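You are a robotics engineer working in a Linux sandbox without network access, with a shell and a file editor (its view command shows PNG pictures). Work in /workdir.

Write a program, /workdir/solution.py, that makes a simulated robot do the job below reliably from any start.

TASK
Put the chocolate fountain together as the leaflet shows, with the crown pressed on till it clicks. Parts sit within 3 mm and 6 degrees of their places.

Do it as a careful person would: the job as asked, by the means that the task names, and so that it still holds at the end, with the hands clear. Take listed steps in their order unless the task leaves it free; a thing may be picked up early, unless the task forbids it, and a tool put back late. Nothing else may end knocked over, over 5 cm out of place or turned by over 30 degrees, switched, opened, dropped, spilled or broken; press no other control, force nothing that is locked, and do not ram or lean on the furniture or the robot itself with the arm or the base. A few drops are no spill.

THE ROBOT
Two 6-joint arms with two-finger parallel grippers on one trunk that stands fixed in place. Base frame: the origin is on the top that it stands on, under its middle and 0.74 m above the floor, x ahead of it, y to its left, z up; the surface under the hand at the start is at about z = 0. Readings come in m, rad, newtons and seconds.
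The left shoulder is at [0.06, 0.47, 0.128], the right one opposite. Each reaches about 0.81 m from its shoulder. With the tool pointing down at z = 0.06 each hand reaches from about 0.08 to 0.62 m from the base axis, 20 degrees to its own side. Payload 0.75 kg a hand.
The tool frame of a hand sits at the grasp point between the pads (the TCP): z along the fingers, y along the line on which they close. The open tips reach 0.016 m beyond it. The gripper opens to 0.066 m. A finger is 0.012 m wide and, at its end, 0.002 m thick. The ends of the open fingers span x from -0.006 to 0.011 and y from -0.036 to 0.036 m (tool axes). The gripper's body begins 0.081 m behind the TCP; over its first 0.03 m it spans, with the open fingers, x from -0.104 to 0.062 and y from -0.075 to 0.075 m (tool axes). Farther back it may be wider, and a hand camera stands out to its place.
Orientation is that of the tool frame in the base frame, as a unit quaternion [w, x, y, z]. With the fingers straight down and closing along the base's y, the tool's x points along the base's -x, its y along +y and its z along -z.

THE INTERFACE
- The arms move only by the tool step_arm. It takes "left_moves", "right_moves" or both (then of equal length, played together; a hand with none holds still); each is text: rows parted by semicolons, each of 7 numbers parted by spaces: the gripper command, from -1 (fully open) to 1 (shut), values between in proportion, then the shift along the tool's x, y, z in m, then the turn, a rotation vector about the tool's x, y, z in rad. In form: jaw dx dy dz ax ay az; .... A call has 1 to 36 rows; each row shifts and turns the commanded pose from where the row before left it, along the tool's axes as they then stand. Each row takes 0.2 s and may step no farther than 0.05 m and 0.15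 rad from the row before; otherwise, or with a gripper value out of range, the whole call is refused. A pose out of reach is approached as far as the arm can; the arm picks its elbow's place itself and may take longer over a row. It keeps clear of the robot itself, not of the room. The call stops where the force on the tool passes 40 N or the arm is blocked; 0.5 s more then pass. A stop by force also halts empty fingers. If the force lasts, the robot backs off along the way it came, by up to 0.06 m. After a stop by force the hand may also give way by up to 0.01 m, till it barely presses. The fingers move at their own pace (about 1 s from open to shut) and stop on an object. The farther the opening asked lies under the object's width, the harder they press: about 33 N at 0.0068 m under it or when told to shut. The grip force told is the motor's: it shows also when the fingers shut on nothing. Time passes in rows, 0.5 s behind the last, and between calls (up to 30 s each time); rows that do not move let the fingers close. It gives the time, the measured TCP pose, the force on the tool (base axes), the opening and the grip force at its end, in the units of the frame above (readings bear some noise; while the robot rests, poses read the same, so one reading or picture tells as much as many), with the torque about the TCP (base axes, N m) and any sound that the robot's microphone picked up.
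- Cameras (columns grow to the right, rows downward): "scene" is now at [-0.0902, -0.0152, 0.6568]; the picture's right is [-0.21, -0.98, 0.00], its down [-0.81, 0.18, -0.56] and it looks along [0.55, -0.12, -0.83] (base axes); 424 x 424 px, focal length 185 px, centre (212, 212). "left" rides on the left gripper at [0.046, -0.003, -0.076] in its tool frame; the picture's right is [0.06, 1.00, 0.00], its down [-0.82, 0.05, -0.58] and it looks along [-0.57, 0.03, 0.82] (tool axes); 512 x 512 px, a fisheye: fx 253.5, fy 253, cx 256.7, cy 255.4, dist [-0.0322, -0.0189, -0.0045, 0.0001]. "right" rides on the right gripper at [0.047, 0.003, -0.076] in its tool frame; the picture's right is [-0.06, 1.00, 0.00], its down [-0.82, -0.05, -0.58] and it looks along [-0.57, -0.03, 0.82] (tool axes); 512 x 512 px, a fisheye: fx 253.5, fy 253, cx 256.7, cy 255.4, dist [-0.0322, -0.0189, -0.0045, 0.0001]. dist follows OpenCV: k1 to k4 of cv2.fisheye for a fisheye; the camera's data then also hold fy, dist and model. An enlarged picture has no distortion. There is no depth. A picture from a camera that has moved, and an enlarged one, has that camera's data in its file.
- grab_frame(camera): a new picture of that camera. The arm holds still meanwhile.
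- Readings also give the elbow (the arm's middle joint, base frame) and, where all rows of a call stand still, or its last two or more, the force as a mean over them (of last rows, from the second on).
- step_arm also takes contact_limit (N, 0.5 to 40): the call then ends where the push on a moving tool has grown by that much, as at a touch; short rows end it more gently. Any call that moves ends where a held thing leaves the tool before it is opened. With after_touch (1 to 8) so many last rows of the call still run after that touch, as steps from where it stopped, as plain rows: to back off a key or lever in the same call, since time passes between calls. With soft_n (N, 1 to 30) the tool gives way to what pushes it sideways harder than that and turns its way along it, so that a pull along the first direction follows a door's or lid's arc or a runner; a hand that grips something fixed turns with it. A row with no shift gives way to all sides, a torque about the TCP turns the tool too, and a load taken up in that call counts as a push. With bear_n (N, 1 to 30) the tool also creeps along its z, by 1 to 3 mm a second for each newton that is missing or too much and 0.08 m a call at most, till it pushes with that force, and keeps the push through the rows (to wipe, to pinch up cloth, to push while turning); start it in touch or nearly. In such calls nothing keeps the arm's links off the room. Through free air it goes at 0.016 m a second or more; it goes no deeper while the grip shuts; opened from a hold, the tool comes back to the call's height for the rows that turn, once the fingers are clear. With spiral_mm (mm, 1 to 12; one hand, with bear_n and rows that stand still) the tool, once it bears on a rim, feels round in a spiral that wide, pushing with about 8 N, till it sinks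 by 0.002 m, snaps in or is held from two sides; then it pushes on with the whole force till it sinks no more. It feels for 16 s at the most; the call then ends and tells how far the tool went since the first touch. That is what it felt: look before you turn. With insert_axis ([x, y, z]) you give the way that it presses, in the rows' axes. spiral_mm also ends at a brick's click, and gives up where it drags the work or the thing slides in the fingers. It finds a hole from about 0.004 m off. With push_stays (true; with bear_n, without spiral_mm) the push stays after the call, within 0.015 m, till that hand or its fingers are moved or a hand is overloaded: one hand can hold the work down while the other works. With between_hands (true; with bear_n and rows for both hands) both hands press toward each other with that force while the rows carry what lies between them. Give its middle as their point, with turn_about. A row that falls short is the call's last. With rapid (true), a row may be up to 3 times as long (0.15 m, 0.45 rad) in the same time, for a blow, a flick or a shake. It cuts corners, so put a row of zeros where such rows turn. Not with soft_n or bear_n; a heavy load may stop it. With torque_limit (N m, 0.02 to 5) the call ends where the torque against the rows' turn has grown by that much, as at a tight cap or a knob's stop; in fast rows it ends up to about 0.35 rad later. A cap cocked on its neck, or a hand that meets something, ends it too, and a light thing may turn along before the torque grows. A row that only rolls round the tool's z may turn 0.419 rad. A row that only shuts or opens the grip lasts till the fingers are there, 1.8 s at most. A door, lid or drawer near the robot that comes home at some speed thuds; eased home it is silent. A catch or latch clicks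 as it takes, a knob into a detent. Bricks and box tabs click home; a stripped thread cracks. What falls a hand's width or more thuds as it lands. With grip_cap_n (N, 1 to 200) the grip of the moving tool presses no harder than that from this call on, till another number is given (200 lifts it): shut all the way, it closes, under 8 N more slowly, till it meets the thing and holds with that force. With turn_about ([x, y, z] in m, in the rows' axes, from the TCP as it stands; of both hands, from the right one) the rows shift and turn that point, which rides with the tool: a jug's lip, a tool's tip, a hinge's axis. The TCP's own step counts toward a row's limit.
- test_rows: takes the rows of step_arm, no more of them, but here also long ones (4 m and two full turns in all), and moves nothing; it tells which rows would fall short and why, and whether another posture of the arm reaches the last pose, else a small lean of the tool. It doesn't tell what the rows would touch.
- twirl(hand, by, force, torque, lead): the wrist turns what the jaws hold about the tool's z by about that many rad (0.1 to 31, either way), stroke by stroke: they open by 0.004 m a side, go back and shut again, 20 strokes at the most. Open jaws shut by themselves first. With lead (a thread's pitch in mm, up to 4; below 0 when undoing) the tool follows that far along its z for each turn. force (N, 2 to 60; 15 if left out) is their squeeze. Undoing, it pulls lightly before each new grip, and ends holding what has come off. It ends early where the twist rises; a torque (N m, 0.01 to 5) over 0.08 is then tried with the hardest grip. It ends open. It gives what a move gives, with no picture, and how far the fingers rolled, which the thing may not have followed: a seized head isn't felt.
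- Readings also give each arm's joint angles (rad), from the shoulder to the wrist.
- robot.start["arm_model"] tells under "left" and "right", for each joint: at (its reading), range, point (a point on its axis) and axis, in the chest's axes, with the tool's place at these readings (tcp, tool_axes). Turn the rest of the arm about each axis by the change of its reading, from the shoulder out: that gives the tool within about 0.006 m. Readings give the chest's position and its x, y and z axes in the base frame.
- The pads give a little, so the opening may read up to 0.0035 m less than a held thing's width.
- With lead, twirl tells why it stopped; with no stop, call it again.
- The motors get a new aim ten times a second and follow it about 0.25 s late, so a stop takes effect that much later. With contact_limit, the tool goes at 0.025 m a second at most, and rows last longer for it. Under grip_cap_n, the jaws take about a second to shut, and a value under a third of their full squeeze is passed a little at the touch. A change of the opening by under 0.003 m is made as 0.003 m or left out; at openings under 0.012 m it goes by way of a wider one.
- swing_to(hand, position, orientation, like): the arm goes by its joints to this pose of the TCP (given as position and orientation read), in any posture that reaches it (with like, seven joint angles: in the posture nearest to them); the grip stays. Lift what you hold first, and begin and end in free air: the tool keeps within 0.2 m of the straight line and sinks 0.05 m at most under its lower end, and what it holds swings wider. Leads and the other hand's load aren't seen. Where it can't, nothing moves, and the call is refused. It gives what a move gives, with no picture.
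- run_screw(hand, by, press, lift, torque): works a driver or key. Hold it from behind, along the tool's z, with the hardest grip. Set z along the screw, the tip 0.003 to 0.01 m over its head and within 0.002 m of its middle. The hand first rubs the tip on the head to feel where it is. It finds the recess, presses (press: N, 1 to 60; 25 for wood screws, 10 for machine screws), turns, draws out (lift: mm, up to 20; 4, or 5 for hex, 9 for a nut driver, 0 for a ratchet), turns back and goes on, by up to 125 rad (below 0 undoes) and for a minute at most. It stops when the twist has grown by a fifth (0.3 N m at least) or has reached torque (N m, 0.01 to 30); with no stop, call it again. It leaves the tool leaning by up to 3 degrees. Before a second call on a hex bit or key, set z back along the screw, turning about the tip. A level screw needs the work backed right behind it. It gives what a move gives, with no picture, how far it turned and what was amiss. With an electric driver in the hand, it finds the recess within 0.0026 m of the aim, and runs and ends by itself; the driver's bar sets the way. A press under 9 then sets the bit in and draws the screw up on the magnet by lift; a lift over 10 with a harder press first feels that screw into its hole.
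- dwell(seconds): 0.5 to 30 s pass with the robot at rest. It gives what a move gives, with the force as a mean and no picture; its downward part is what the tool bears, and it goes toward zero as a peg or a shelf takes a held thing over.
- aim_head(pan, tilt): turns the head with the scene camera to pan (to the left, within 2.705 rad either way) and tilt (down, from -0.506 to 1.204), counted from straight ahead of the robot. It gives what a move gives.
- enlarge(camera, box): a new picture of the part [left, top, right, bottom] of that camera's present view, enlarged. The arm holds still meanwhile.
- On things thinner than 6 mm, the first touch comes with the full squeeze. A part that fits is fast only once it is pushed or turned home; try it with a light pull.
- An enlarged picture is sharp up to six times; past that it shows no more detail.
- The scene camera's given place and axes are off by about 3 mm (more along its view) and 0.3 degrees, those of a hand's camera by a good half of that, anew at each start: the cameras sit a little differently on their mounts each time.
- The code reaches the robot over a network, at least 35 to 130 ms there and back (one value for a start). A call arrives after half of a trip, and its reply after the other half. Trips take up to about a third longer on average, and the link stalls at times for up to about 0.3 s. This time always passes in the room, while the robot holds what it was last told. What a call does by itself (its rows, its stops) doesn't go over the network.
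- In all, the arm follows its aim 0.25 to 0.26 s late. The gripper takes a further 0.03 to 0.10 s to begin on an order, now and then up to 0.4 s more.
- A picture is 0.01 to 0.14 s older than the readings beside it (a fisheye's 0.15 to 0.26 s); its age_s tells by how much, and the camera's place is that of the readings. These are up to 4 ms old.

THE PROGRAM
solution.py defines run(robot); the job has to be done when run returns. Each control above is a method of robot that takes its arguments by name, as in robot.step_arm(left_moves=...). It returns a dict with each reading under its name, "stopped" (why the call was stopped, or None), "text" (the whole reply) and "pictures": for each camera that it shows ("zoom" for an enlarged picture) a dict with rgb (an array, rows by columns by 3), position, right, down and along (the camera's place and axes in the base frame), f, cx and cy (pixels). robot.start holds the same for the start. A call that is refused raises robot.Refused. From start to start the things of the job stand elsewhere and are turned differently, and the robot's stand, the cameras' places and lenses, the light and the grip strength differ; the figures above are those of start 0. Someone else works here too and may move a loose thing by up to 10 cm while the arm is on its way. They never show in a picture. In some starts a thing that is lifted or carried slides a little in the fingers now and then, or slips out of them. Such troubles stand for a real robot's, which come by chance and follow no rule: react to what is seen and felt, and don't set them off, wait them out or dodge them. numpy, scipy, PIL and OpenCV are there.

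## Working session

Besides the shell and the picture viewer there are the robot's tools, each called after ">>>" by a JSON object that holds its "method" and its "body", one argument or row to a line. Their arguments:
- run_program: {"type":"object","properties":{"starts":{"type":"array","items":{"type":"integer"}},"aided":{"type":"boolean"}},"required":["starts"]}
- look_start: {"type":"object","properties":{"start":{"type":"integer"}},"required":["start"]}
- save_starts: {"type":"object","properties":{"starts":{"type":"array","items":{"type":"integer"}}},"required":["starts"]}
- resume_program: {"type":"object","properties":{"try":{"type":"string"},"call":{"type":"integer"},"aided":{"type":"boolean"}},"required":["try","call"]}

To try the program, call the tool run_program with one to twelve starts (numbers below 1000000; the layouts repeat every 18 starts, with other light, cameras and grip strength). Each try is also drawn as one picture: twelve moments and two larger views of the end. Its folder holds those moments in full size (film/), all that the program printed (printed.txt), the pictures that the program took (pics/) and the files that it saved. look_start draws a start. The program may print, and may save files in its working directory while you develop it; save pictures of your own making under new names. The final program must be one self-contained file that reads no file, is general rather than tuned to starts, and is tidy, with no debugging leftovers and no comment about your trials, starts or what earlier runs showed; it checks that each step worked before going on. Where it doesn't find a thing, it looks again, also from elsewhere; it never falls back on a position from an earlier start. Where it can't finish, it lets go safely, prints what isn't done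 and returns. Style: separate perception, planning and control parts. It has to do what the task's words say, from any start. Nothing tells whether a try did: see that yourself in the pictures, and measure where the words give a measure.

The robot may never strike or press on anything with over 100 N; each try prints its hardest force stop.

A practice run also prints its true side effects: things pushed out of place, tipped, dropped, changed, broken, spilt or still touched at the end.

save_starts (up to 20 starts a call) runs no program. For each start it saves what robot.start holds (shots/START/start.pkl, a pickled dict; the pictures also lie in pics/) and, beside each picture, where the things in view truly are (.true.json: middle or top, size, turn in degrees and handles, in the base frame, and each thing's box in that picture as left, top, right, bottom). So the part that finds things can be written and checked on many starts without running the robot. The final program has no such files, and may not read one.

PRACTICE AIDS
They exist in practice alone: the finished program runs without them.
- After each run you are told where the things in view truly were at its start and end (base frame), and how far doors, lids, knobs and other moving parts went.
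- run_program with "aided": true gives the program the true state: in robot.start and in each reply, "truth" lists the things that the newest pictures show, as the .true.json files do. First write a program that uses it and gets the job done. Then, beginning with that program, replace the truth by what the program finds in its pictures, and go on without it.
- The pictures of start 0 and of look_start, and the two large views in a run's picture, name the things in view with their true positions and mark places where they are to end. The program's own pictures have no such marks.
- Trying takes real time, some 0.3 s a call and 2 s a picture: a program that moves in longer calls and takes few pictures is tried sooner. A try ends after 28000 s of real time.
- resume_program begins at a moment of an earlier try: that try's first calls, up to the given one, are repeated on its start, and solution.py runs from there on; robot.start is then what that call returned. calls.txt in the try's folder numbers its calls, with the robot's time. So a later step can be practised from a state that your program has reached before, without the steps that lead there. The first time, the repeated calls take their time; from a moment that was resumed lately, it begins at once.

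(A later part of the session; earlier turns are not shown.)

>>> {"method": "run_program", "body": {
  "starts": [101,102,103,104,105,106,107,108,109,110,111,112],
  "aided": false
}}

```text
start 101: the program ran to its end; ended at 1056 s after 638 calls; force stops 0; side effects: none; picture: runs/018_start101/film.png
truly, at the start (base frame, m): fountain base middle [0.299, -0.087, 0.052], turned 119.0 degrees; basin middle [0.291, 0.149, 0.018], turned -97.0 degrees; auger middle [0.484, -0.209, 0.098], turned -75.0 degrees; tower middle [0.509, -0.034, 0.083], turned -17.0 degrees; large tier middle [0.273, -0.307, 0.018], turned -78.0 degrees; middle tier middle [0.477, -0.489, 0.018], turned -123.0 degrees; small tier middle [0.491, 0.131, 0.018], turned 88.0 degrees; auger guide middle [0.288, 0.321, 0.017], turned -8.0 degrees; crown middle [0.366, 0.322, 0.011], turned 142.0 degrees; drying peg middle [0.484, -0.209, 0.015], turned -75.0 degrees; leaflet middle [0.663, 0.204, 0.133], turned -88.0 degrees
truly, at the end (base frame, m): fountain base middle [0.299, -0.087, 0.052], turned 119.0 degrees; basin middle [0.299, -0.087, 0.092], turned -81.0 degrees; tower middle [0.299, -0.087, 0.16], turned -3.0 degrees; large tier middle [0.299, -0.087, 0.125], turned 9.0 degrees; middle tier middle [0.299, -0.087, 0.161], turned 3.0 degrees; small tier middle [0.299, -0.087, 0.197], turned 107.0 degrees; auger guide middle [0.299, -0.087, 0.255], turned 36.0 degrees; crown middle [0.299, -0.087, 0.246], turned -180.0 degrees
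The fountain is put together.
[319] SETBACK the right arm stopped short: stopped in row 5 (right hand): the held thing left the tool; the co
[351] SETBACK the right arm stopped short: stopped in row 6 (right hand): the held thing left the tool; the co
[567] SOUND heard: snap
[638] END t 2006 cpu 280

start 102: the program ran to its end; ended at 1010 s after 580 calls; force stops 0; side effects: none; picture: runs/018_start102/film.png
truly, at the start (base frame, m): fountain base middle [0.166, -0.011, 0.052], turned 94.0 degrees; basin middle [0.12, 0.205, 0.018], turned -93.0 degrees; auger middle [0.393, -0.132, 0.098], turned -113.0 degrees; tower middle [0.31, -0.252, 0.083], turned -157.0 degrees; large tier middle [0.076, -0.21, 0.018], turned -100.0 degrees; middle tier middle [0.494, -0.362, 0.018], turned 72.0 degrees; small tier middle [0.342, 0.128, 0.018], turned 19.0 degrees; auger guide middle [0.282, 0.314, 0.017], turned 84.0 degrees; crown middle [0.264, 0.444, 0.011], turned -101.0 degrees; drying peg middle [0.393, -0.132, 0.015], turned -113.0 degrees; leaflet middle [0.535, 0.293, 0.133], turned -91.0 degrees
truly, at the end (base frame, m): fountain base middle [0.166, -0.011, 0.052], turned 94.0 degrees; basin middle [0.166, -0.012, 0.092], turned -165.0 degrees; auger middle [0.166, -0.011, 0.171], turned -86.0 degrees; tower middle [0.166, -0.011, 0.16], turned 161.0 degrees; large tier middle [0.166, -0.011, 0.125], turned -176.0 degrees; middle tier middle [0.166, -0.011, 0.161], turned 21.0 degrees; small tier middle [0.166, -0.011, 0.197], turned -1.0 degrees; auger guide middle [0.166, -0.011, 0.255], turned -14.0 degrees; crown middle [0.166, -0.011, 0.246], turned 94.0 degrees; leaflet middle [0.535, 0.293, 0.133], turned -91.0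 degrees
The fountain is put together.
[516] SOUND heard: snap
[580] END t 1915 cpu 254

start 103: the program ran to its end; ended at 931 s after 556 calls; force stops 0; side effects: none; picture: runs/018_start103/film.png
truly, at the start (base frame, m): fountain base middle [0.314, -0.126, 0.052], turned -95.0 degrees; basin middle [0.256, 0.094, 0.018], turned -83.0 degrees; auger middle [0.523, -0.242, 0.098], turned -106.0 degrees; tower middle [0.503, -0.404, 0.083], turned 80.0 degrees; large tier middle [0.359, -0.339, 0.018], turned 77.0 degrees; middle tier middle [0.338, -0.548, 0.018], turned -66.0 degrees; small tier middle [0.442, 0.07, 0.018], turned 2.0 degrees; auger guide middle [0.446, 0.182, 0.017], turned -111.0 degrees; crown middle [0.221, 0.334, 0.011], turned -151.0 degrees; drying peg middle [0.523, -0.242, 0.015], turned -106.0 degrees; leaflet middle [0.67, 0.12, 0.133], turned -90.0 degrees
truly, at the end (base frame, m): fountain base middle [0.314, -0.126, 0.052], turned -95.0 degrees; basin middle [0.314, -0.126, 0.092], turned -72.0 degrees; auger middle [0.314, -0.126, 0.171], turned -95.0 degrees; tower middle [0.315, -0.126, 0.16], turned 50.0 degrees; large tier middle [0.315, -0.126, 0.125], turned 42.0 degrees; middle tier middle [0.315, -0.126, 0.161], turned -73.0 degrees; small tier middle [0.315, -0.126, 0.197], turned 53.0 degrees; auger guide middle [0.315, -0.126, 0.255], turned -73.0 degrees; crown middle [0.315, -0.126, 0.246], turned -59.0 degrees
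The fountain is put together.
[493] SOUND heard: snap
[556] END t 1802 cpu 227

start 104: the program ran to its end; ended at 966 s after 561 calls; force stops 0; side effects: none; picture: runs/018_start104/film.png
truly, at the start (base frame, m): fountain base middle [0.298, -0.095, 0.052], turned -83.0 degrees; basin middle [0.205, 0.141, 0.018], turned 83.0 degrees; auger middle [0.492, -0.221, 0.098], turned -99.0 degrees; tower middle [0.603, -0.256, 0.083], turned -160.0 degrees; large tier middle [0.237, -0.302, 0.018], turned -63.0 degrees; middle tier middle [0.402, -0.506, 0.018], turned -112.0 degrees; small tier middle [0.435, 0.185, 0.018], turned -114.0 degrees; auger guide middle [0.38, 0.362, 0.017], turned -85.0 degrees; crown middle [0.25, 0.395, 0.011], turned -105.0 degrees; drying peg middle [0.492, -0.221, 0.015], turned -99.0 degrees; leaflet middle [0.664, 0.117, 0.133], turned -90.0 degrees
truly, at the end (base frame, m): fountain base middle [0.298, -0.095, 0.052], turned -83.0 degrees; basin middle [0.298, -0.094, 0.092], turned 94.0 degrees; tower middle [0.298, -0.094, 0.16], turned -129.0 degrees; large tier middle [0.298, -0.094, 0.125], turned 62.0 degrees; middle tier middle [0.298, -0.094, 0.161], turned 56.0 degrees; small tier middle [0.298, -0.094, 0.197], turned 110.0 degrees; auger guide middle [0.298, -0.094, 0.255], turned 102.0 degrees; crown middle [0.298, -0.094, 0.246], turned 82.0 degrees
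The fountain is put together.
[496] SOUND heard: snap
[561] END t 1913 cpu 247

start 105: the program ran to its end; ended at 1084 s after 594 calls; force stops 0; side effects: none; picture: runs/018_start105/film.png
truly, at the start (base frame, m): fountain base middle [0.246, 0.109, 0.052], turned 7.0 degrees; basin middle [0.304, 0.342, 0.018], turned 16.0 degrees; auger middle [0.498, -0.079, 0.098], turned -111.0 degrees; tower middle [0.46, -0.262, 0.083], turned 176.0 degrees; large tier middle [0.195, -0.157, 0.018], turned -89.0 degrees; middle tier middle [0.209, -0.362, 0.018], turned 125.0 degrees; small tier middle [0.414, 0.074, 0.018], turned -167.0 degrees; auger guide middle [0.478, 0.315, 0.017], turned -145.0 degrees; crown middle [0.415, 0.173, 0.011], turned 97.0 degrees; drying peg middle [0.498, -0.079, 0.015], turned -111.0 degrees; leaflet middle [0.62, 0.32, 0.133], turned -90.0 degrees
truly, at the end (base frame, m): fountain base middle [0.246, 0.109, 0.052], turned 7.0 degrees; basin middle [0.246, 0.109, 0.092], turned -71.0 degrees; auger middle [0.246, 0.109, 0.171], turned -83.0 degrees; tower middle [0.246, 0.109, 0.16], turned -53.0 degrees; large tier middle [0.246, 0.109, 0.125], turned -118.0 degrees; middle tier middle [0.246, 0.109, 0.161], turned -79.0 degrees; small tier middle [0.246, 0.109, 0.197], turned -101.0 degrees; auger guide middle [0.246, 0.108, 0.255], turned -180.0 degrees; crown middle [0.246, 0.109, 0.246], turned 114.0 degrees
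The fountain is put together.
[171] SETBACK the tower cannot be set down as it is held
[532] SOUND heard: snap
[594] END t 2056 cpu 308

start 106: the program ran to its end; ended at 931 s after 556 calls; force stops 0; side effects: none; picture: runs/018_start106/film.png
truly, at the start (base frame, m): fountain base middle [0.288, -0.041, 0.052], turned -108.0 degrees; basin middle [0.27, 0.183, 0.018], turned 87.0 degrees; auger middle [0.524, -0.207, 0.098], turned -88.0 degrees; tower middle [0.544, -0.102, 0.083], turned 107.0 degrees; large tier middle [0.369, -0.283, 0.018], turned -86.0 degrees; middle tier middle [0.379, -0.458, 0.018], turned 59.0 degrees; small tier middle [0.475, 0.078, 0.018], turned -156.0 degrees; auger guide middle [0.465, 0.322, 0.017], turned 149.0 degrees; crown middle [0.196, 0.338, 0.011], turned 70.0 degrees; drying peg middle [0.524, -0.207, 0.015], turned -88.0 degrees; leaflet middle [0.66, 0.226, 0.133], turned -89.0 degrees
truly, at the end (base frame, m): fountain base middle [0.288, -0.041, 0.052], turned -108.0 degrees; basin middle [0.289, -0.041, 0.092], turned -10.0 degrees; tower middle [0.289, -0.041, 0.16], turned 128.0 degrees; large tier middle [0.289, -0.041, 0.125], turned -142.0 degrees; middle tier middle [0.289, -0.041, 0.161], turned 10.0 degrees; small tier middle [0.289, -0.041, 0.197], turned -116.0 degrees; auger guide middle [0.289, -0.041, 0.255], turned 50.0 degrees; crown middle [0.289, -0.041, 0.246], turned -119.0 degrees
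The fountain is put together.
[494] SOUND heard: snap
[556] END t 1825 cpu 239

start 107: the program ran to its end; ended at 952 s after 563 calls; force stops 0; side effects: none; picture: runs/018_start107/film.png
truly, at the start (base frame, m): fountain base middle [0.189, -0.051, 0.052], turned 78.0 degrees; basin middle [0.093, 0.251, 0.018], turned 25.0 degrees; auger middle [0.468, -0.19, 0.098], turned -52.0 degrees; tower middle [0.601, -0.204, 0.083], turned -99.0 degrees; large tier middle [0.29, -0.287, 0.018], turned -92.0 degrees; middle tier middle [0.358, -0.506, 0.018], turned 37.0 degrees; small tier middle [0.412, -0.006, 0.018], turned 52.0 degrees; auger guide middle [0.305, 0.288, 0.017], turned -74.0 degrees; crown middle [0.427, 0.265, 0.011], turned -90.0 degrees; drying peg middle [0.468, -0.19, 0.015], turned -52.0 degrees; leaflet middle [0.618, 0.226, 0.133], turned -89.0 degrees
truly, at the end (base frame, m): fountain base middle [0.189, -0.051, 0.052], turned 78.0 degrees; basin middle [0.189, -0.05, 0.092], turned 0.0 degrees; auger middle [0.189, -0.051, 0.171], turned -9.0 degrees; tower middle [0.19, -0.051, 0.16], turned -55.0 degrees; large tier middle [0.189, -0.051, 0.125], turned -132.0 degrees; middle tier middle [0.19, -0.051, 0.161], turned 35.0 degrees; small tier middle [0.19, -0.051, 0.197], turned 89.0 degrees; auger guide middle [0.19, -0.051, 0.255], turned -58.0 degrees; crown middle [0.19, -0.051, 0.246], turned 164.0 degrees
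The fountain is put together.
[504] SOUND heard: snap
[563] END t 1883 cpu 252

start 108: the program ran to its end; ended at 1014 s after 597 calls; force stops 0; side effects: none; picture: runs/018_start108/film.png
truly, at the start (base frame, m): fountain base middle [0.235, -0.082, 0.052], turned -52.0 degrees; basin middle [0.34, 0.171, 0.018], turned 90.0 degrees; auger middle [0.499, -0.214, 0.098], turned -74.0 degrees; tower middle [0.518, -0.354, 0.083], turned 179.0 degrees; large tier middle [0.178, -0.314, 0.018], turned 174.0 degrees; middle tier middle [0.236, -0.524, 0.018], turned 119.0 degrees; small tier middle [0.472, -0.013, 0.018], turned 168.0 degrees; auger guide middle [0.33, 0.347, 0.017], turned -110.0 degrees; crown middle [0.222, 0.36, 0.011], turned -11.0 degrees; drying peg middle [0.499, -0.214, 0.015], turned -74.0 degrees; leaflet middle [0.656, 0.099, 0.133], turned -90.0 degrees
truly, at the end (base frame, m): fountain base middle [0.235, -0.082, 0.052], turned -52.0 degrees; basin middle [0.236, -0.082, 0.092], turned -9.0 degrees; tower middle [0.237, -0.082, 0.16], turned -16.0 degrees; large tier middle [0.237, -0.082, 0.125], turned 98.0 degrees; middle tier middle [0.237, -0.082, 0.161], turned 98.0 degrees; small tier middle [0.237, -0.082, 0.197], turned 164.0 degrees; auger guide middle [0.236, -0.082, 0.255], turned 155.0 degrees; crown middle [0.237, -0.082, 0.246], turned -169.0 degrees
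The fountain is put together.
[266] SOUND heard: thud
[266] SETBACK the right arm stopped short: stopped in row 11 (right hand): the held thing left the tool; the c
[538] SOUND heard: snap
[597] END t 1961 cpu 285

start 109: the program ran to its end; ended at 1265 s after 762 calls; force stops 0; side effects: none; picture: runs/018_start109/film.png
truly, at the start (base frame, m): fountain base middle [0.252, -0.061, 0.052], turned -180.0 degrees; basin middle [0.31, 0.143, 0.018], turned -92.0 degrees; auger middle [0.431, -0.254, 0.098], turned -61.0 degrees; tower middle [0.497, -0.437, 0.083], turned 45.0 degrees; large tier middle [0.24, -0.273, 0.018], turned -20.0 degrees; middle tier middle [0.227, -0.485, 0.018], turned 167.0 degrees; small tier middle [0.509, -0.093, 0.018], turned -115.0 degrees; auger guide middle [0.459, 0.218, 0.017], turned -176.0 degrees; crown middle [0.253, 0.317, 0.011], turned -39.0 degrees; drying peg middle [0.431, -0.254, 0.015], turned -61.0 degrees; leaflet middle [0.621, 0.235, 0.133], turned -81.0 degrees
truly, at the end (base frame, m): fountain base middle [0.252, -0.061, 0.052], turned -180.0 degrees; basin middle [0.252, -0.061, 0.092], turned -134.0 degrees; tower middle [0.252, -0.061, 0.16], turned 35.0 degrees; large tier middle [0.252, -0.061, 0.125], turned -81.0 degrees; middle tier middle [0.252, -0.061, 0.161], turned 107.0 degrees; small tier middle [0.252, -0.061, 0.197], turned -155.0 degrees; auger guide middle [0.252, -0.061, 0.255], turned 95.0 degrees; crown middle [0.252, -0.061, 0.246], turned -18.0 degrees
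The fountain is put together.
[117] SETBACK the basin does not go down
[380] SETBACK the right arm stopped short: stopped in row 9 (right hand): the held thing left the tool; the co
[551] SETBACK the right arm stopped short: stopped in row 10 (right hand): the held thing left the tool; the c
[690] SOUND heard: snap
[762] END t 2287 cpu 308

start 110: the program ran to its end; ended at 971 s after 576 calls; force stops 0; side effects: none; picture: runs/018_start110/film.png
truly, at the start (base frame, m): fountain base middle [0.207, -0.016, 0.052], turned 97.0 degrees; basin middle [0.196, 0.264, 0.018], turned -160.0 degrees; auger middle [0.468, -0.128, 0.098], turned -94.0 degrees; tower middle [0.339, -0.296, 0.083], turned -124.0 degrees; large tier middle [0.198, -0.218, 0.018], turned -94.0 degrees; middle tier middle [0.426, -0.451, 0.018], turned 51.0 degrees; small tier middle [0.381, -0.004, 0.018], turned -99.0 degrees; auger guide middle [0.263, 0.466, 0.017], turned 106.0 degrees; crown middle [0.393, 0.224, 0.011], turned 119.0 degrees; drying peg middle [0.468, -0.128, 0.015], turned -94.0 degrees; leaflet middle [0.579, 0.235, 0.133], turned -91.0 degrees
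truly, at the end (base frame, m): fountain base middle [0.207, -0.016, 0.052], turned 97.0 degrees; basin middle [0.207, -0.016, 0.092], turned 119.0 degrees; auger middle [0.208, -0.016, 0.171], turned -82.0 degrees; tower middle [0.207, -0.015, 0.16], turned -155.0 degrees; large tier middle [0.207, -0.015, 0.125], turned -153.0 degrees; middle tier middle [0.207, -0.015, 0.161], turned 51.0 degrees; small tier middle [0.207, -0.015, 0.197], turned -38.0 degrees; auger guide middle [0.207, -0.015, 0.255], turned -75.0 degrees; crown middle [0.207, -0.015, 0.246], turned 18.0 degrees
The fountain is put together.
[510] SOUND heard: snap
[576] END t 1925 cpu 252

start 111: the program ran to its end; ended at 920 s after 538 calls; force stops 0; side effects: none; picture: runs/018_start111/film.png
truly, at the start (base frame, m): fountain base middle [0.223, 0.04, 0.052], turned -95.0 degrees; basin middle [0.147, 0.286, 0.018], turned 107.0 degrees; auger middle [0.403, -0.094, 0.098], turned -91.0 degrees; tower middle [0.423, -0.231, 0.083], turned -144.0 degrees; large tier middle [0.147, -0.186, 0.018], turned -128.0 degrees; middle tier middle [0.313, -0.391, 0.018], turned 150.0 degrees; small tier middle [0.367, 0.23, 0.018], turned 18.0 degrees; auger guide middle [0.43, 0.435, 0.017], turned 166.0 degrees; crown middle [0.333, 0.37, 0.011], turned -159.0 degrees; leaflet middle [0.57, 0.32, 0.133], turned -90.0 degrees; drying peg middle [0.403, -0.094, 0.015], turned -91.0 degrees
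truly, at the end (base frame, m): fountain base middle [0.223, 0.04, 0.052], turned -95.0 degrees; basin middle [0.223, 0.041, 0.092], turned 0.0 degrees; auger middle [0.223, 0.041, 0.171], turned -94.0 degrees; tower middle [0.224, 0.04, 0.16], turned -177.0 degrees; large tier middle [0.224, 0.041, 0.125], turned -152.0 degrees; middle tier middle [0.224, 0.04, 0.161], turned 107.0 degrees; small tier middle [0.224, 0.04, 0.197], turned 72.0 degrees; auger guide middle [0.224, 0.041, 0.255], turned 61.0 degrees; crown middle [0.224, 0.04, 0.246], turned 66.0 degrees; leaflet middle [0.57, 0.32, 0.133], turned -90.0 degrees
The fountain is put together.
[478] SOUND heard: snap
[538] END t 1821 cpu 249

start 112: the program ran to its end; ended at 937 s after 571 calls; force stops 0; side effects: none; picture: runs/018_start112/film.png
truly, at the start (base frame, m): fountain base middle [0.31, 0.091, 0.052], turned -91.0 degrees; basin middle [0.296, 0.319, 0.018], turned 175.0 degrees; auger middle [0.55, -0.009, 0.098], turned -111.0 degrees; tower middle [0.372, -0.064, 0.083], turned 170.0 degrees; large tier middle [0.183, -0.142, 0.018], turned -161.0 degrees; middle tier middle [0.214, -0.358, 0.018], turned -127.0 degrees; small tier middle [0.473, 0.273, 0.018], turned 156.0 degrees; auger guide middle [0.308, 0.517, 0.017], turned -91.0 degrees; crown middle [0.456, 0.541, 0.011], turned -165.0 degrees; drying peg middle [0.55, -0.009, 0.015], turned -111.0 degrees
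truly, at the end (base frame, m): fountain base middle [0.31, 0.091, 0.052], turned -91.0 degrees; basin middle [0.31, 0.09, 0.092], turned 162.0 degrees; auger middle [0.311, 0.091, 0.171], turned -89.0 degrees; tower middle [0.311, 0.09, 0.16], turned 125.0 degrees; large tier middle [0.311, 0.09, 0.125], turned -145.0 degrees; middle tier middle [0.311, 0.09, 0.161], turned 169.0 degrees; small tier middle [0.311, 0.09, 0.197], turned -138.0 degrees; auger guide middle [0.311, 0.09, 0.255], turned 145.0 degrees; crown middle [0.311, 0.09, 0.246], turned 61.0 degrees
The fountain is put together.
[502] SOUND heard: snap
[571] END t 1840 cpu 243
```

```bash
cd /workdir; ls runs | tail -14; for s in 101 105 108 109; do echo "--- $s"; grep "SETBACK\|SEARCH\|== fetch\|== abandon\|== set_aside\|== sink\|SOUND" runs/018_start$s/trace.txt | cut -c1-130; done
```

```text
017_start7
017_start9
018_start101
018_start102
018_start103
018_start104
018_start105
018_start106
018_start107
018_start108
018_start109
018_start110
018_start111
018_start112
--- 101
[41] == fetch basin right tips 5 tilt 25 bearing 70 t 349
[100] == fetch auger right tips 132 tilt 40 bearing 110 t 510
[154] == fetch tower right tips 94 tilt 50 bearing 70 t 654
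[238] == fetch large tier right tips 25 tilt 38 bearing 330 t 859
[305] == fetch middle tier right tips 25 tilt 38 bearing 290 t 1042
[319] SETBACK the right arm stopped short: stopped in row 5 (right hand): the held thing left the tool; the commanded pose is now 
[319] == abandon middle tier  t 1081
[338] SEARCH scene middle tier [ 0.28 -0.69  0.68 -0.29] True [ 477.63 -491.47   -0.02] lean 0 on None cpu 10
[338] == fetch middle tier right tips 25 tilt 38 bearing 290 t 1130
[351] SETBACK the right arm stopped short: stopped in row 6 (right hand): the held thing left the tool; the commanded pose is now 
[351] == abandon middle tier  t 1166
[370] SEARCH scene middle tier [ 0.27 -0.69  0.67 -0.29] True [ 479.52 -492.57   -0.04] lean 0 on None cpu 11
[370] == fetch middle tier right tips 25 tilt 38 bearing 290 t 1229
[433] == fetch small tier left tips 25 tilt 45 bearing 260 t 1409
[502] == fetch crown left tips 8 tilt 45 bearing 230 t 1609
[567] SOUND heard: snap
[574] == fetch guide left tips 26 tilt 45 bearing 230 t 1837
--- 105
[38] == fetch basin left tips 5 tilt 25 bearing 10 t 310
[90] == fetch auger right tips 132 tilt 40 bearing 150 t 463
[155] == fetch tower right tips 94 tilt 50 bearing 290 t 662
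[171] SETBACK the tower cannot be set down as it is held
[171] == abandon tower  t 704
[171] == set_aside tower  t 704
[176] == sink tower  t 737
[202] SEARCH scene tower [ 0.12 -0.24  0.52  0.16] True [322.13 -40.87  -0.01] lean 0 on None cpu 16
[202] == fetch tower left tips 94 tilt 50 bearing 10 t 824
[283] == fetch large tier left tips 25 tilt 45 bearing 300 t 1035
[348] == fetch middle tier right tips 25 tilt 45 bearing 300 t 1247
[413] == fetch small tier left tips 25 tilt 45 bearing 230 t 1489
[469] == fetch crown left tips 8 tilt 35 bearing 280 t 1667
[532] SOUND heard: snap
[539] == fetch guide left tips 19 tilt 35 bearing 310 t 1899
--- 108
[41] == fetch basin left tips 5 tilt 25 bearing 340 t 371
[102] == fetch auger right tips 132 tilt 40 bearing 110 t 544
[162] == fetch tower right tips 94 tilt 50 bearing 280 t 716
[250] == fetch large tier right tips 25 tilt 38 bearing 140 t 942
[266] SOUND heard: thud
[266] SETBACK the right arm stopped short: stopped in row 11 (right hand): the held thing left the tool; the commanded pose is now
[266] == abandon large tier  t 983
[286] SEARCH scene large tier [ 0.02 -0.48  0.42 -0.08] True [ 210.72 -298.94    0.02] lean 0 on None cpu 3
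[286] == fetch large tier right tips 25 tilt 38 bearing 130 t 1017
[355] == fetch middle tier right tips 25 tilt 45 bearing 90 t 1209
[420] == fetch small tier right tips 25 tilt 45 bearing 70 t 1406
[475] == fetch crown left tips 8 tilt 35 bearing 60 t 1565
[538] SOUND heard: snap
[545] == fetch guide left tips 26 tilt 35 bearing 10 t 1802
--- 109
[37] == fetch basin left tips 5 tilt 25 bearing 280 t 304
[117] SETBACK the basin does not go down
[117] == abandon basin  t 549
[117] == set_aside basin  t 549
[124] == sink basin  t 580
[154] SEARCH scene basin [-0.04 -0.04  0.36  0.36] True [161.7  156.88   0.02] lean 0 on None cpu 2
[154] == fetch basin right tips 5 tilt 25 bearing 80 t 638
[211] == fetch auger right tips 132 tilt 40 bearing 80 t 764
[268] == fetch tower right tips 94 tilt 50 bearing 100 t 902
[364] == fetch large tier right tips 25 tilt 45 bearing 150 t 1154
[380] SETBACK the right arm stopped short: stopped in row 9 (right hand): the held thing left the tool; the commanded pose is now 
[380] == abandon large tier  t 1195
[401] SEARCH scene large tier [ 0.04 -0.47  0.44 -0.07] True [ 235.8  -272.93    0.03] lean 0 on None cpu 2
[401] == fetch large tier right tips 25 tilt 45 bearing 150 t 1239
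[469] == fetch middle tier right tips 25 tilt 45 bearing 140 t 1443
[532] == fetch small tier right tips 25 tilt 45 bearing 70 t 1632
[551] SETBACK the right arm stopped short: stopped in row 10 (right hand): the held thing left the tool; the commanded pose is now
[551] == abandon small tier  t 1676
[566] SEARCH scene small tier [ 0.3  -0.29  0.7   0.11] True [503.48 -91.91  -0.02] lean 0 on None cpu 7
[566] == fetch small tier left tips 25 tilt 45 bearing 310 t 1721
[629] == fetch crown left tips 8 tilt 35 bearing 240 t 1906
[690] SOUND heard: snap
[697] == fetch guide left tips 19 tilt 35 bearing 0 t 2099
```

View /workdir/runs/018_start108/film.png

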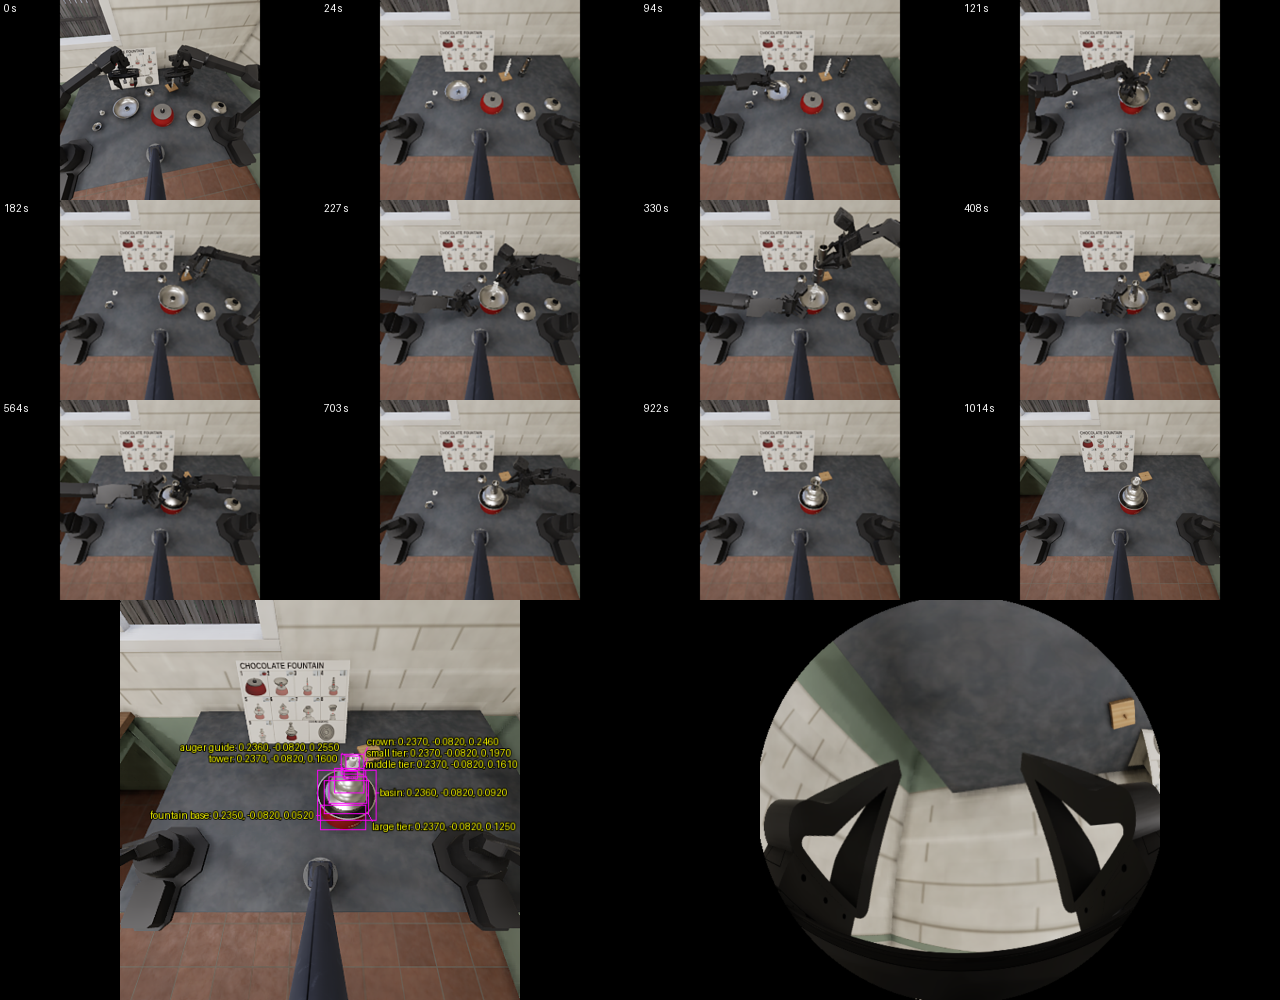

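```bash
cd /workdir; awk -F'[][]' '$2>=48 && $2<=124' runs/018_start109/trace.txt | grep -v " fit " | cut -c1-170 | head -90
```

```text
[49]     move left 2 dq [-0.91  6.22 -0.89 -4.71 -4.47  4.91] miss [-0.4   0.06  0.14  0.16 -0.34 -0.29] [-1.79 -1.13 -1.02] F [1.2, -2.7, 0.8]
[50]     move left 1 dq [ 0.28 -0.13  0.    0.    0.   -0.21] miss [ 0.01 -0.    0.02 -0.07 -0.28 -0.24] [ 0.83 -0.27  0.18] F [1.9, -2.9, 0.1]
[52]     move left 1 dq [0.   0.   0.   0.   0.77 0.11] miss [ 0.05 -0.09  0.16 -0.02 -0.13  0.07] [ 0.    0.7  -0.05] F [1.9, -3.0, -1.7]
[53]     jaw left 0 0.0362 23.9
[53] == lift basin  t 345
[54]     move left 2 dq [ 0.02 -5.04 -2.52  5.49  6.74 -6.47] miss [ 0.07  0.22  0.06 -0.02  0.3   0.24] [-1.    1.14 -2.17] F [1.2, -2.2, -2.8]
[55]     hold [ 0.35  0.02 -0.23] [ 0.12 -0.13 -0.05] gap 0.036
[55] == carry basin  t 352
[56]     move left 2 dq [-18.15  23.56 -54.3    5.17  32.08  -1.47] miss [-0.18  0.27 -0.39  0.06  0.12 -0.32] [-1.09 -1.56 -0.34] F [2.1, -5.2, -0.6]
[57]     hold [ 0.3   0.02 -0.14] [ 0.28 -0.26 -0.13] gap 0.036
[58]     hold [ 0.3   0.03 -0.1 ] [ 0.28 -0.27 -0.13] gap 0.036
[59]   OBS basin True off [ 0.84 -2.67 50.68  0.11 -0.02  0.23] sd [1.06 0.47 1.66 0.27 0.29] on lean 0.0
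[59] == watch basin  t 367
[59]     jaw right 0.066 0.0661 None
[60]     move right 2 dq [130.94  36.13   9.69 -47.15 -12.93 108.94] miss [ 0.07  0.11 -0.31  0.06 -0.13 -0.4 ] [-1.3   1.72  0.61] F [-3.2, 4.3, -0.6]
[60] == insert basin  t 388
[61]     hold [ 0.29  0.01 -0.18] [ 0.23 -0.22 -0.11] gap 0.036
[63]   OBS basin True off [ 1.97 -2.3  49.76  0.15 -0.12  0.33] sd [0.39 0.31 0.38 0.18 0.18] on lean 0.0
[64]     move left 1 dq [ 0.28  0.    0.   -1.    0.94  2.89] miss [ 0.14 -0.31  0.34  0.16 -0.16 -0.26] [1.44 1.47 0.91] F [-1.5, 2.7, -2.2]
[65]     move left 1 dq [-0.29  0.    1.69  0.   -2.1  -0.7 ] miss [ 0.05  0.03  0.43  0.   -0.14  0.41] [ 0.06  1.24 -2.88] F [2.2, -5.9, -1.3]
[65]    stroke 42.3 [ 0.08  1.37 39.41  0.2   0.03 -1.05]
[66]     move left 1 dq [-0.17  0.    1.55  0.   -2.18 -0.79] miss [-0.05  0.03 -0.26  0.16  0.11  0.05] [ 0.21 -0.5   0.97] F [3.1, -3.9, -1.2]
[66]    stroke 31.8 [ 0.28 -0.5  32.76 -0.14 -0.18  0.06]
[67]     move left 1 dq [ 0.    0.    1.6  -0.26 -1.73 -0.22] miss [-0.01 -0.09  0.6   0.05 -0.13 -0.21] [-0.79  1.86 -2.79] F [-0.5, 1.6, -4.0]
[67]    stroke 24.6 [-0.83  2.15 21.88  0.2   0.25  1.08]
[68]     move left 1 dq [ 0.    0.64  0.   -0.22 -0.68  1.03] miss [-0.01 -0.34  0.07  0.22  0.11 -0.29] [0.14 0.79 2.58] F [1.5, -2.4, -1.0]
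[68]    stroke 16.5 [ 0.2   0.77 19.1  -0.04 -0.16  0.58]
[69]     move left 1 dq [ 0.    0.3   0.   -0.2  -0.19  0.17] miss [-0.02 -0.17  0.15  0.17  0.02 -0.2 ] [-0.06  0.77  0.49] F [3.2, -5.2, -0.7]
[69]    stroke 16.5 [-0.03  0.83 17.    0.07 -0.08  0.65]
[70]     hold [ 0.36 -0.03 -0.36] [ 0.27 -0.18 -0.12] gap 0.036
[72]   OBS basin True off [ 0.61 -0.5  16.91  0.09 -0.08  1.32] sd [0.19 0.22 0.19 0.15 0.15] on lean 0.0
[73]     move left 1 dq [ 0.    0.    1.61 -0.44 -1.77  0.44] miss [ 0.02 -0.28 -0.04 -0.22 -0.14  0.13] [ 0.06 -0.85  3.31] F [0.5, -1.6, -1.0]
[73]    stroke 9.0 [ 0.08 -1.   12.34 -0.67 -0.07  1.59]
[74]     move left 1 dq [0.   0.38 0.   0.15 0.19 0.15] miss [-0.02 -0.15 -0.09 -0.06  0.15 -0.17] [-0.43 -0.12  1.95] F [-0.8, 1.3, 0.7]
[74]    stroke 8.3 [-0.46 -0.12 10.24 -0.22  0.09  1.46]
[75]     hold [ 0.31  0.01 -0.2 ] [ 0.3  -0.07 -0.14] gap 0.036
[75]   GATE basin 13.0 True
[76]     move left 1 dq [0.   0.61 0.   0.09 0.19 0.84] miss [-0.14 -0.64  0.27 -0.11 -0.01 -0.16] [-1.95  0.18  4.71] F [-2.4, 6.4, 0.7]
[76]    stroke 3.9 [-1.97 -0.03  8.66  0.05 -0.18  0.58]
[77]     move left 1 dq [ 0.57  0.71  0.   -1.3   0.    2.99] miss [-0.14 -0.57  0.02 -0.28  0.15 -0.26] [-2.21 -0.62  5.67] F [1.4, 0.4, 5.5]
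[77]    stroke 3.1 [-2.32 -0.7   8.74 -0.75  0.26 -1.15]
[78]     move left 1 dq [ 0.    0.33  0.    0.74 -0.26 -1.12] miss [-0.16 -0.3  -0.12 -0.13  0.32 -0.39] [-2.17 -0.41  3.56] F [-1.5, 2.4, 2.0]
[78]    stroke 5.0 [-2.25 -0.45  8.49 -0.3   0.33 -0.1 ]
[79]     move left 1 dq [ 0.    0.33  0.    0.64 -0.29 -0.46] miss [-0.19 -0.35  0.05 -0.03  0.19 -0.12] [-2.3  -0.09  3.  ] F [-0.4, 2.3, -0.1]
[79]    stroke 4.8 [-2.31 -0.16  7.84 -0.01 -0.01  0.13]
[80]     hold [ 0.04 -0.03 -0.24] [ 0.09  3.49 -0.04] gap 0.036
[82]   OBS basin True off [-0.71 -1.27  8.72  3.26 -2.21  0.55] sd [0.18 0.21 0.18 0.14 0.18] on lean 0.0
[83]     hold [ 0.05 -0.06 -0.39] [-0.19  3.76  0.09] gap 0.036
[85]   OBS basin True off [-0.64 -1.28  8.77  3.27 -2.29  0.65] sd [0.16 0.2  0.16 0.13 0.16] on lean 0.0
[86]     move left 1 dq [ 1.62 -1.29  2.72 -5.26 -1.93  4.69] miss [-0.1   0.23  0.1  -0.13 -0.09 -0.13] [-1.2  -0.33 -2.57] F [3.1, -7.7, -1.2]
[87]     move left 1 dq [ 0.   -0.31  0.    0.4  -0.1  -0.46] miss [-0.01 -0.11  0.31  0.01 -0.52  0.24] [ 0.52 -0.17 -0.45] F [4.2, -6.6, -0.7]
[88]     hold [ 0.09 -0.06 -0.38] [-0.19  3.81  0.09] gap 0.036
[90]   OBS basin True off [ 1.   -0.96 12.02 -0.08 -0.38  0.45] sd [0.18 0.21 0.17 0.13 0.13] on lean 0.0
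[91]     move left 1 dq [ 0.    0.    0.    0.    0.34 -0.32] miss [ 0.   -0.24  0.43  0.17  0.07 -0.25] [-0.55  2.01 -0.6 ] F [-2.3, 5.2, -3.8]
[92]     move left 1 dq [ 0.    0.    0.   -0.36 -0.56  0.15] miss [ 0.01  0.04 -0.12  0.35  0.53 -0.06] [-0.13  1.47 -0.53] F [-2.5, 4.7, -3.2]
[93]     move left 1 dq [ 0.    0.    0.   -0.32 -0.38  0.12] miss [ 0.   -0.01 -0.08 -0.33  0.26  0.25] [-1.13 -0.13  0.76] F [-4.1, 6.4, -4.4]
[94]     move left 1 dq [ 0.33  0.89  0.   -0.78  0.    2.81] miss [ 0.06 -0.28 -0.16 -0.21  0.35 -0.38] [-0.38  0.04  3.78] F [-2.5, 6.2, 1.4]
[94]    stroke 5.2 [-0.52  0.03  9.   -0.29  0.39 -1.07]
[95]     move left 1 dq [ 0.    0.61  0.    0.   -0.17  1.2 ] miss [ 0.01 -0.52 -0.11 -0.14  0.32 -0.15] [-0.59  0.04  5.7 ] F [2.2, -0.6, 3.1]
[95]    stroke 3.3 [-0.72 -0.23  8.89 -0.46  0.11 -2.  ]
[96]     move left 1 dq [ 0.    0.37  0.    0.22 -0.14 -0.18] miss [-0.03 -0.42  0.07 -0.04  0.05 -0.15] [-0.54  0.1   3.73] F [-0.9, 3.4, -0.2]
[96]    stroke 5.1 [-0.5  -0.    8.8  -0.36  0.07 -1.74]
[97]     move left 1 dq [ 0.    0.39  0.    0.11 -0.16  0.  ] miss [-0.01 -0.39 -0.05 -0.21  0.31 -0.02] [-1.12  0.11  4.09] F [-1.2, 2.1, -1.1]
[97]    stroke 5.0 [-1.16  0.01  9.09 -0.34  0.22 -1.78]
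[98]     hold [ 0.05 -0.11 -0.65] [-0.13  5.25  0.06] gap 0.036
[100]   OBS basin True off [-0.03 -0.72  8.75  1.11 -0.52 -1.81] sd [0.17 0.22 0.17 0.13 0.13] on lean 0.0
[101]     hold [ 0.09 -0.1  -0.67] [-0.09  5.36  0.04] gap 0.036
[103]   OBS basin True off [-0.36 -0.77  8.91  1.15 -0.51 -1.78] sd [0.16 0.2  0.15 0.13 0.13] on lean 0.0
[104]     move left 1 dq [ 0.   -1.6   2.48 -0.5  -2.81 -2.26] miss [ 0.02  0.39 -0.32 -0.02  0.    0.03] [ 0.74 -1.06 -1.75] F [2.8, -5.7, -2.6]
[105]     move left 1 dq [ 0.   -0.22  0.    0.    0.39  0.39] miss [ 0.01  0.03 -0.02  0.15  0.24 -0.15] [-0.11  0.78 -0.56] F [-0.1, -1.2, -3.1]
[106]     move left 1 dq [ 0.38  0.92  0.   -1.42  0.    3.32] miss [ 0.01 -0.61  0.24 -0.14 -0.2  -0.27] [-0.13  0.06  4.78] F [3.9, -6.0, 2.7]
[106]    stroke 4.6 [-0.13 -0.13  9.4  -0.53  0.01 -0.75]
[107]     move left 1 dq [0.   0.6  0.   0.   0.   0.85] miss [-0.04 -0.56  0.1  -0.08 -0.01 -0.32] [-0.6  -0.09  4.92] F [0.5, 2.1, 3.6]
[107]    stroke 3.5 [-0.79 -0.02  8.5  -0.55 -0.12 -1.22]
[108]     move left 1 dq [ 0.    0.37  0.    0.2  -0.22 -0.67] miss [-0.07 -0.42  0.09  0.08  0.06 -0.33] [-0.78  0.22  3.42] F [1.7, -1.1, 1.4]
[108]    stroke 4.8 [-0.75  0.16  8.23 -0.32  0.06 -0.43]
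[109]     move left 1 dq [ 0.    0.37  0.    0.12 -0.23  0.  ] miss [-0.03 -0.46  0.17 -0.15  0.04  0.05] [-0.94  0.25  3.62] F [3.9, -4.6, 3.3]
[109]    stroke 4.7 [-0.93  0.13  8.23 -0.41 -0.01 -0.41]
[110]     hold [-0.06 -0.08 -0.72] [-0.07  7.02  0.03] gap 0.036
[112]   OBS basin True off [-0.21 -0.85  8.83  1.22 -0.82 -0.3 ] sd [0.17 0.21 0.17 0.13 0.13] on lean 0.0
[113]     hold [-0.03 -0.08 -0.73] [-0.06  7.17  0.03] gap 0.036
[115]   OBS basin True off [-0.17 -0.85  8.88  1.23 -0.87 -0.43] sd [0.16 0.2  0.15 0.12 0.12] on lean 0.0
[116]     move left 1 dq [ 0.94  0.    0.   -2.79  1.01  3.87] miss [-0.06 -0.23  0.41  0.01 -0.14 -0.28] [-1.01  0.95 -0.23] F [1.2, -0.4, -3.1]
[117]     move left 1 dq [ 0.    0.    0.    0.   -0.39 -0.16] miss [ 0.04  0.01  0.16 -0.21  0.02  0.27] [-0.46  0.43 -0.79] F [4.8, -8.7, -1.4]
[117] SETBACK the basin does not go down
[117] == abandon basin  t 549
[117] == set_aside basin  t 549
[119]     move left 1 dq [-0.49 -1.57  0.    1.97 -0.39 -4.87] miss [-0.13 -0.23  0.11 -0.08 -0.1  -0.08] [-1.37 -0.44  1.72] F [-0.3, -0.7, -2.9]
[119]    stroke 24.3 [-1.38 -0.51 25.96 -0.25 -0.01  1.41]
[120]     move left 1 dq [ 0.3   0.   -2.28  0.44  2.9   0.  ] miss [-0.05 -0.    0.62  0.07 -0.31 -0.02] [-0.81  1.36 -3.72] F [2.3, -3.4, -2.7]
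```

```bash
cd /workdir; for s in $(seq 101 112); do echo "$s: gates failed: $(grep GATE runs/018_start$s/trace.txt | grep False | awk '{print $3,$4,$5}' | sort | uniq -c | tr '\n' ';' | tr -s ' ')  pushes $(grep -c PUSH runs/018_start$s/trace.txt) inspect $(grep -c '== inspect' runs/018_start$s/trace.txt)"; done; grep -h "RESULT" runs/018_start1*/trace.txt | cut -d' ' -f2- | sort -k2,2 -s | cut -c1-70 | awk '{printf "%s | ", $0; if (NR%2==0) print ""}' | sed 's/None//g;s/RESULT //g' | tr -s ' '
```

```text
101: gates failed:  1 small tier 44.0;  pushes 4 inspect 3
102: gates failed:   pushes 4 inspect 1
103: gates failed:   pushes 5 inspect 1
104: gates failed:   pushes 4 inspect 1
105: gates failed:   pushes 5 inspect 2
106: gates failed:   pushes 5 inspect 1
107: gates failed:   pushes 4 inspect 1
108: gates failed:   pushes 5 inspect 2
109: gates failed:  1 guide 8.0 False;  pushes 4 inspect 3
110: gates failed:  1 small tier 44.0;  pushes 4 inspect 1
111: gates failed:   pushes 3 inspect 1
112: gates failed:  1 guide 8.0 False; 1 large tier 36.0;  pushes 4 inspect 1
auger [ 0.61 0.4 -0.2 ] lean 0.1 | auger [ 0.27 0.47 -0.13] lean 0.0 | 
auger [ 0.42 0.58 -0.1 ] lean 0.1 | auger [ 0.41 -0.05 -0.21] lean 0.1 | 
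auger [-0.26 -0.36 -0.09] lean 0.1 | auger [ 0.05 0.61 -0.16] lean 0.1 | 
auger [-0.01 -0.08 -0.16] lean 0.0 | auger [ 0.37 0.18 -0.15] lean 0.1 | 
auger [-0.01 -0. -0.06] lean 0.1 | auger [ 0.19 -0.14 -0.14] lean 0.0 | 
auger [ 0.33 -0.07 -0.08] lean 0.1 | auger [ 0.22 0.35 -0.11] lean 0.1 | 
basin [0.28 0.48 0.02] lean 0.2 | basin [-0.12 -0.56 0.07] lean 0.0 | 
basin [ 0.54 0.16 -0.06] lean 0.2 | basin [-0.42 -0.08 -0.06] lean 0.1 | 
basin [-0.24 -0.45 -0.1 ] lean 0.2 | basin [ 0.18 -0.28 0.08] lean 0.2 | 
basin [0.28 0.22 0.08] lean 0.1 | basin [-0.21 -0.6 0.04] lean 0.0 | 
basin [0.28 0.68 0.1 ] lean 0.2 | basin [-0.39 0.54 -0.05] lean 0.1 | 
basin [-0.21 -0.72 0.51] lean 0.1 | basin [ 0.08 -0.42 0.02] lean 0.1 | 
crown [0.13 0.42 0.82] lean 0.1 | crown [ 0.19 -0.18 0.81] lean 0.1 | 
crown [ 0.25 -0.18 0.93] lean 0.0 | crown [ 0.13 -0.09 0.86] lean 0.1 | 
crown [0.26 0.13 0.85] lean 0.0 | crown [-0.06 -0. 0.76] lean 0.0 | 
crown [0.38 0.07 0.81] lean 0.1 | crown [0.21 0.08 0.88] lean 0.1 | 
crown [-0.11 -0.09 0.81] lean 0.1 | crown [-0.16 0.08 0.79] lean 0.0 | 
crown [-0.16 0.21 0.76] lean 0.0 | crown [-0.1 0.14 0.8 ] lean 0.0 | 
guide [-0.22 -0.4 -0. ] lean 0.1 | guide [-0.06 -0.06 -0.02] lean 0.1 | 
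guide [0.17 0. 0. ] lean 0.1 | guide [0.28 0.05 0.02] lean 0.1 | 
guide [-0.23 -0.39 -0.01] lean 0.1 | guide [0.02 0.33 0.02] lean 0.1 | 
guide [ 0.01 -0.03 0. ] lean 0.0 | guide [ 0.45 -0.01 0.05] lean 0.1 | 
guide [-0.22 0.2 0.02] lean 0.1 | guide [-0.03 -0.1 -0.02] lean 0.1 | 
guide [-0.1 -0.25 -0.02] lean 0.1 | guide [-0.3 -0.11 -0.01] lean 0.2 | 
large tier [-0.19 0.48 0.14] lean 0.1 | large tier [0.08 0.3 0.02] lean 0.2 | 
large tier [-0.07 0.14 0.05] lean 0.1 | large tier [0.32 0.02 0.06] lean 0.2 | 
large tier [-0.39 0.24 -0.36] lean 0.2 | large tier [-0.1 0.2 0.07] lean 0.2 | 
large tier [ 0.16 0.18 -0.03] lean 0.1 | large tier [-0.03 -0.7 0.06] lean 0.3 | 
large tier [-0.02 0.32 0.1 ] lean 0.1 | large tier [-0.36 0.62 0.04] lean 0.3 | 
large tier [0.1 0.22 0.1 ] lean 0.2 | large tier [0.21 0.19 0.08] lean 0.2 | 
middle tier [-0.12 -0.04 0.01] lean 0.2 | middle tier [ 0.09 0.04 -0.03] lean 0.1 | 
middle tier [-0.06 0.2 -0.01] lean 0.2 | middle tier [ 0.21 0.14 -0.02] lean 0.1 | 
middle tier [-0.08 0.28 0.03] lean 0.1 | middle tier [ 0.18 0.02 -0.04] lean 0.0 | 
middle tier [ 0.13 -0.1 -0.09] lean 0.1 | middle tier [-0.38 -0.32 0.04] lean 0.3 | 
middle tier [-0.03 0.17 -0.01] lean 0.2 | middle tier [-0.06 0.18 -0.08] lean 0.2 | 
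middle tier [ 0.05 -0.2 0. ] lean 0.3 | middle tier [ 0.05 -0.1 -0.07] lean 0.2 | 
pressed [ 0.06 0.35 159.14] lean 0.1 | pressed [ 0.21 -0.22 159.16] lean 0.0 | 
pressed [ 0.22 -0.26 159.19] lean 0.1 | pressed [ 0.04 -0.13 159.16] lean 0.0 | 
pressed [ 0.25 0.1 159.21] lean 0.1 | pressed [ -0.07 -0.03 159.12] lean 0.0 | 
pressed [ 0.31 -0. 159.11] lean 0.0 | pressed [ 0.15 0.18 159.12] lean 0.0 | 
pressed [ -0.1 -0.16 159.15] lean 0.0 | pressed [ -0.18 0.04 159.14] lean 0.0 | 
pressed [ -0.17 0.2 159.15] lean 0.1 | pressed [ -0.15 0.1 159.18] lean 0.1 | 
small tier [ 0.1 -0. -0.07] lean 0.1 | small tier [-0.09 0.02 -0.06] lean 0.1 | 
small tier [-0.03 0.02 -0.09] lean 0.2 | small tier [ 0.07 0.04 -0.05] lean 0.1 | 
small tier [-0.03 0.06 -0.1 ] lean 0.1 | small tier [ 0.12 0.02 -0.04] lean 0.2 | 
small tier [ 0.06 0.02 -0.03] lean 0.1 | small tier [-0.02 -0.08 -0.06] lean 0.1 | 
small tier [ 0. 0.02 -0.01] lean 0.1 | small tier [-0.03 0.02 -0.09] lean 0.1 | 
small tier [ 0.04 -0.1 -0.05] lean 0.1 | small tier [ 0.09 0. -0.09] lean 0.2 | 
tower [0.02 0.48 0.29] lean 0.1 | tower [0.61 0.42 0.21] lean 0.1 | 
tower [0.97 0. 0.2 ] lean 0.2 | tower [0.69 0.17 0.16] lean 0.2 | 
tower [0.34 0.45 0.28] lean 0.1 | tower [-0.34 0.69 0.15] lean 0.2 | 
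tower [-0.38 0.52 0.29] lean 0.0 | tower [-0.02 1. 0.19] lean 0.1 | 
tower [0.58 0.36 0.11] lean 0.1 | tower [0.13 0.48 0.25] lean 0.0 | 
tower [-0.58 -0.68 0.28] lean 0.0 | tower [-0.32 0.88 0.06] lean 0.1 | 
```

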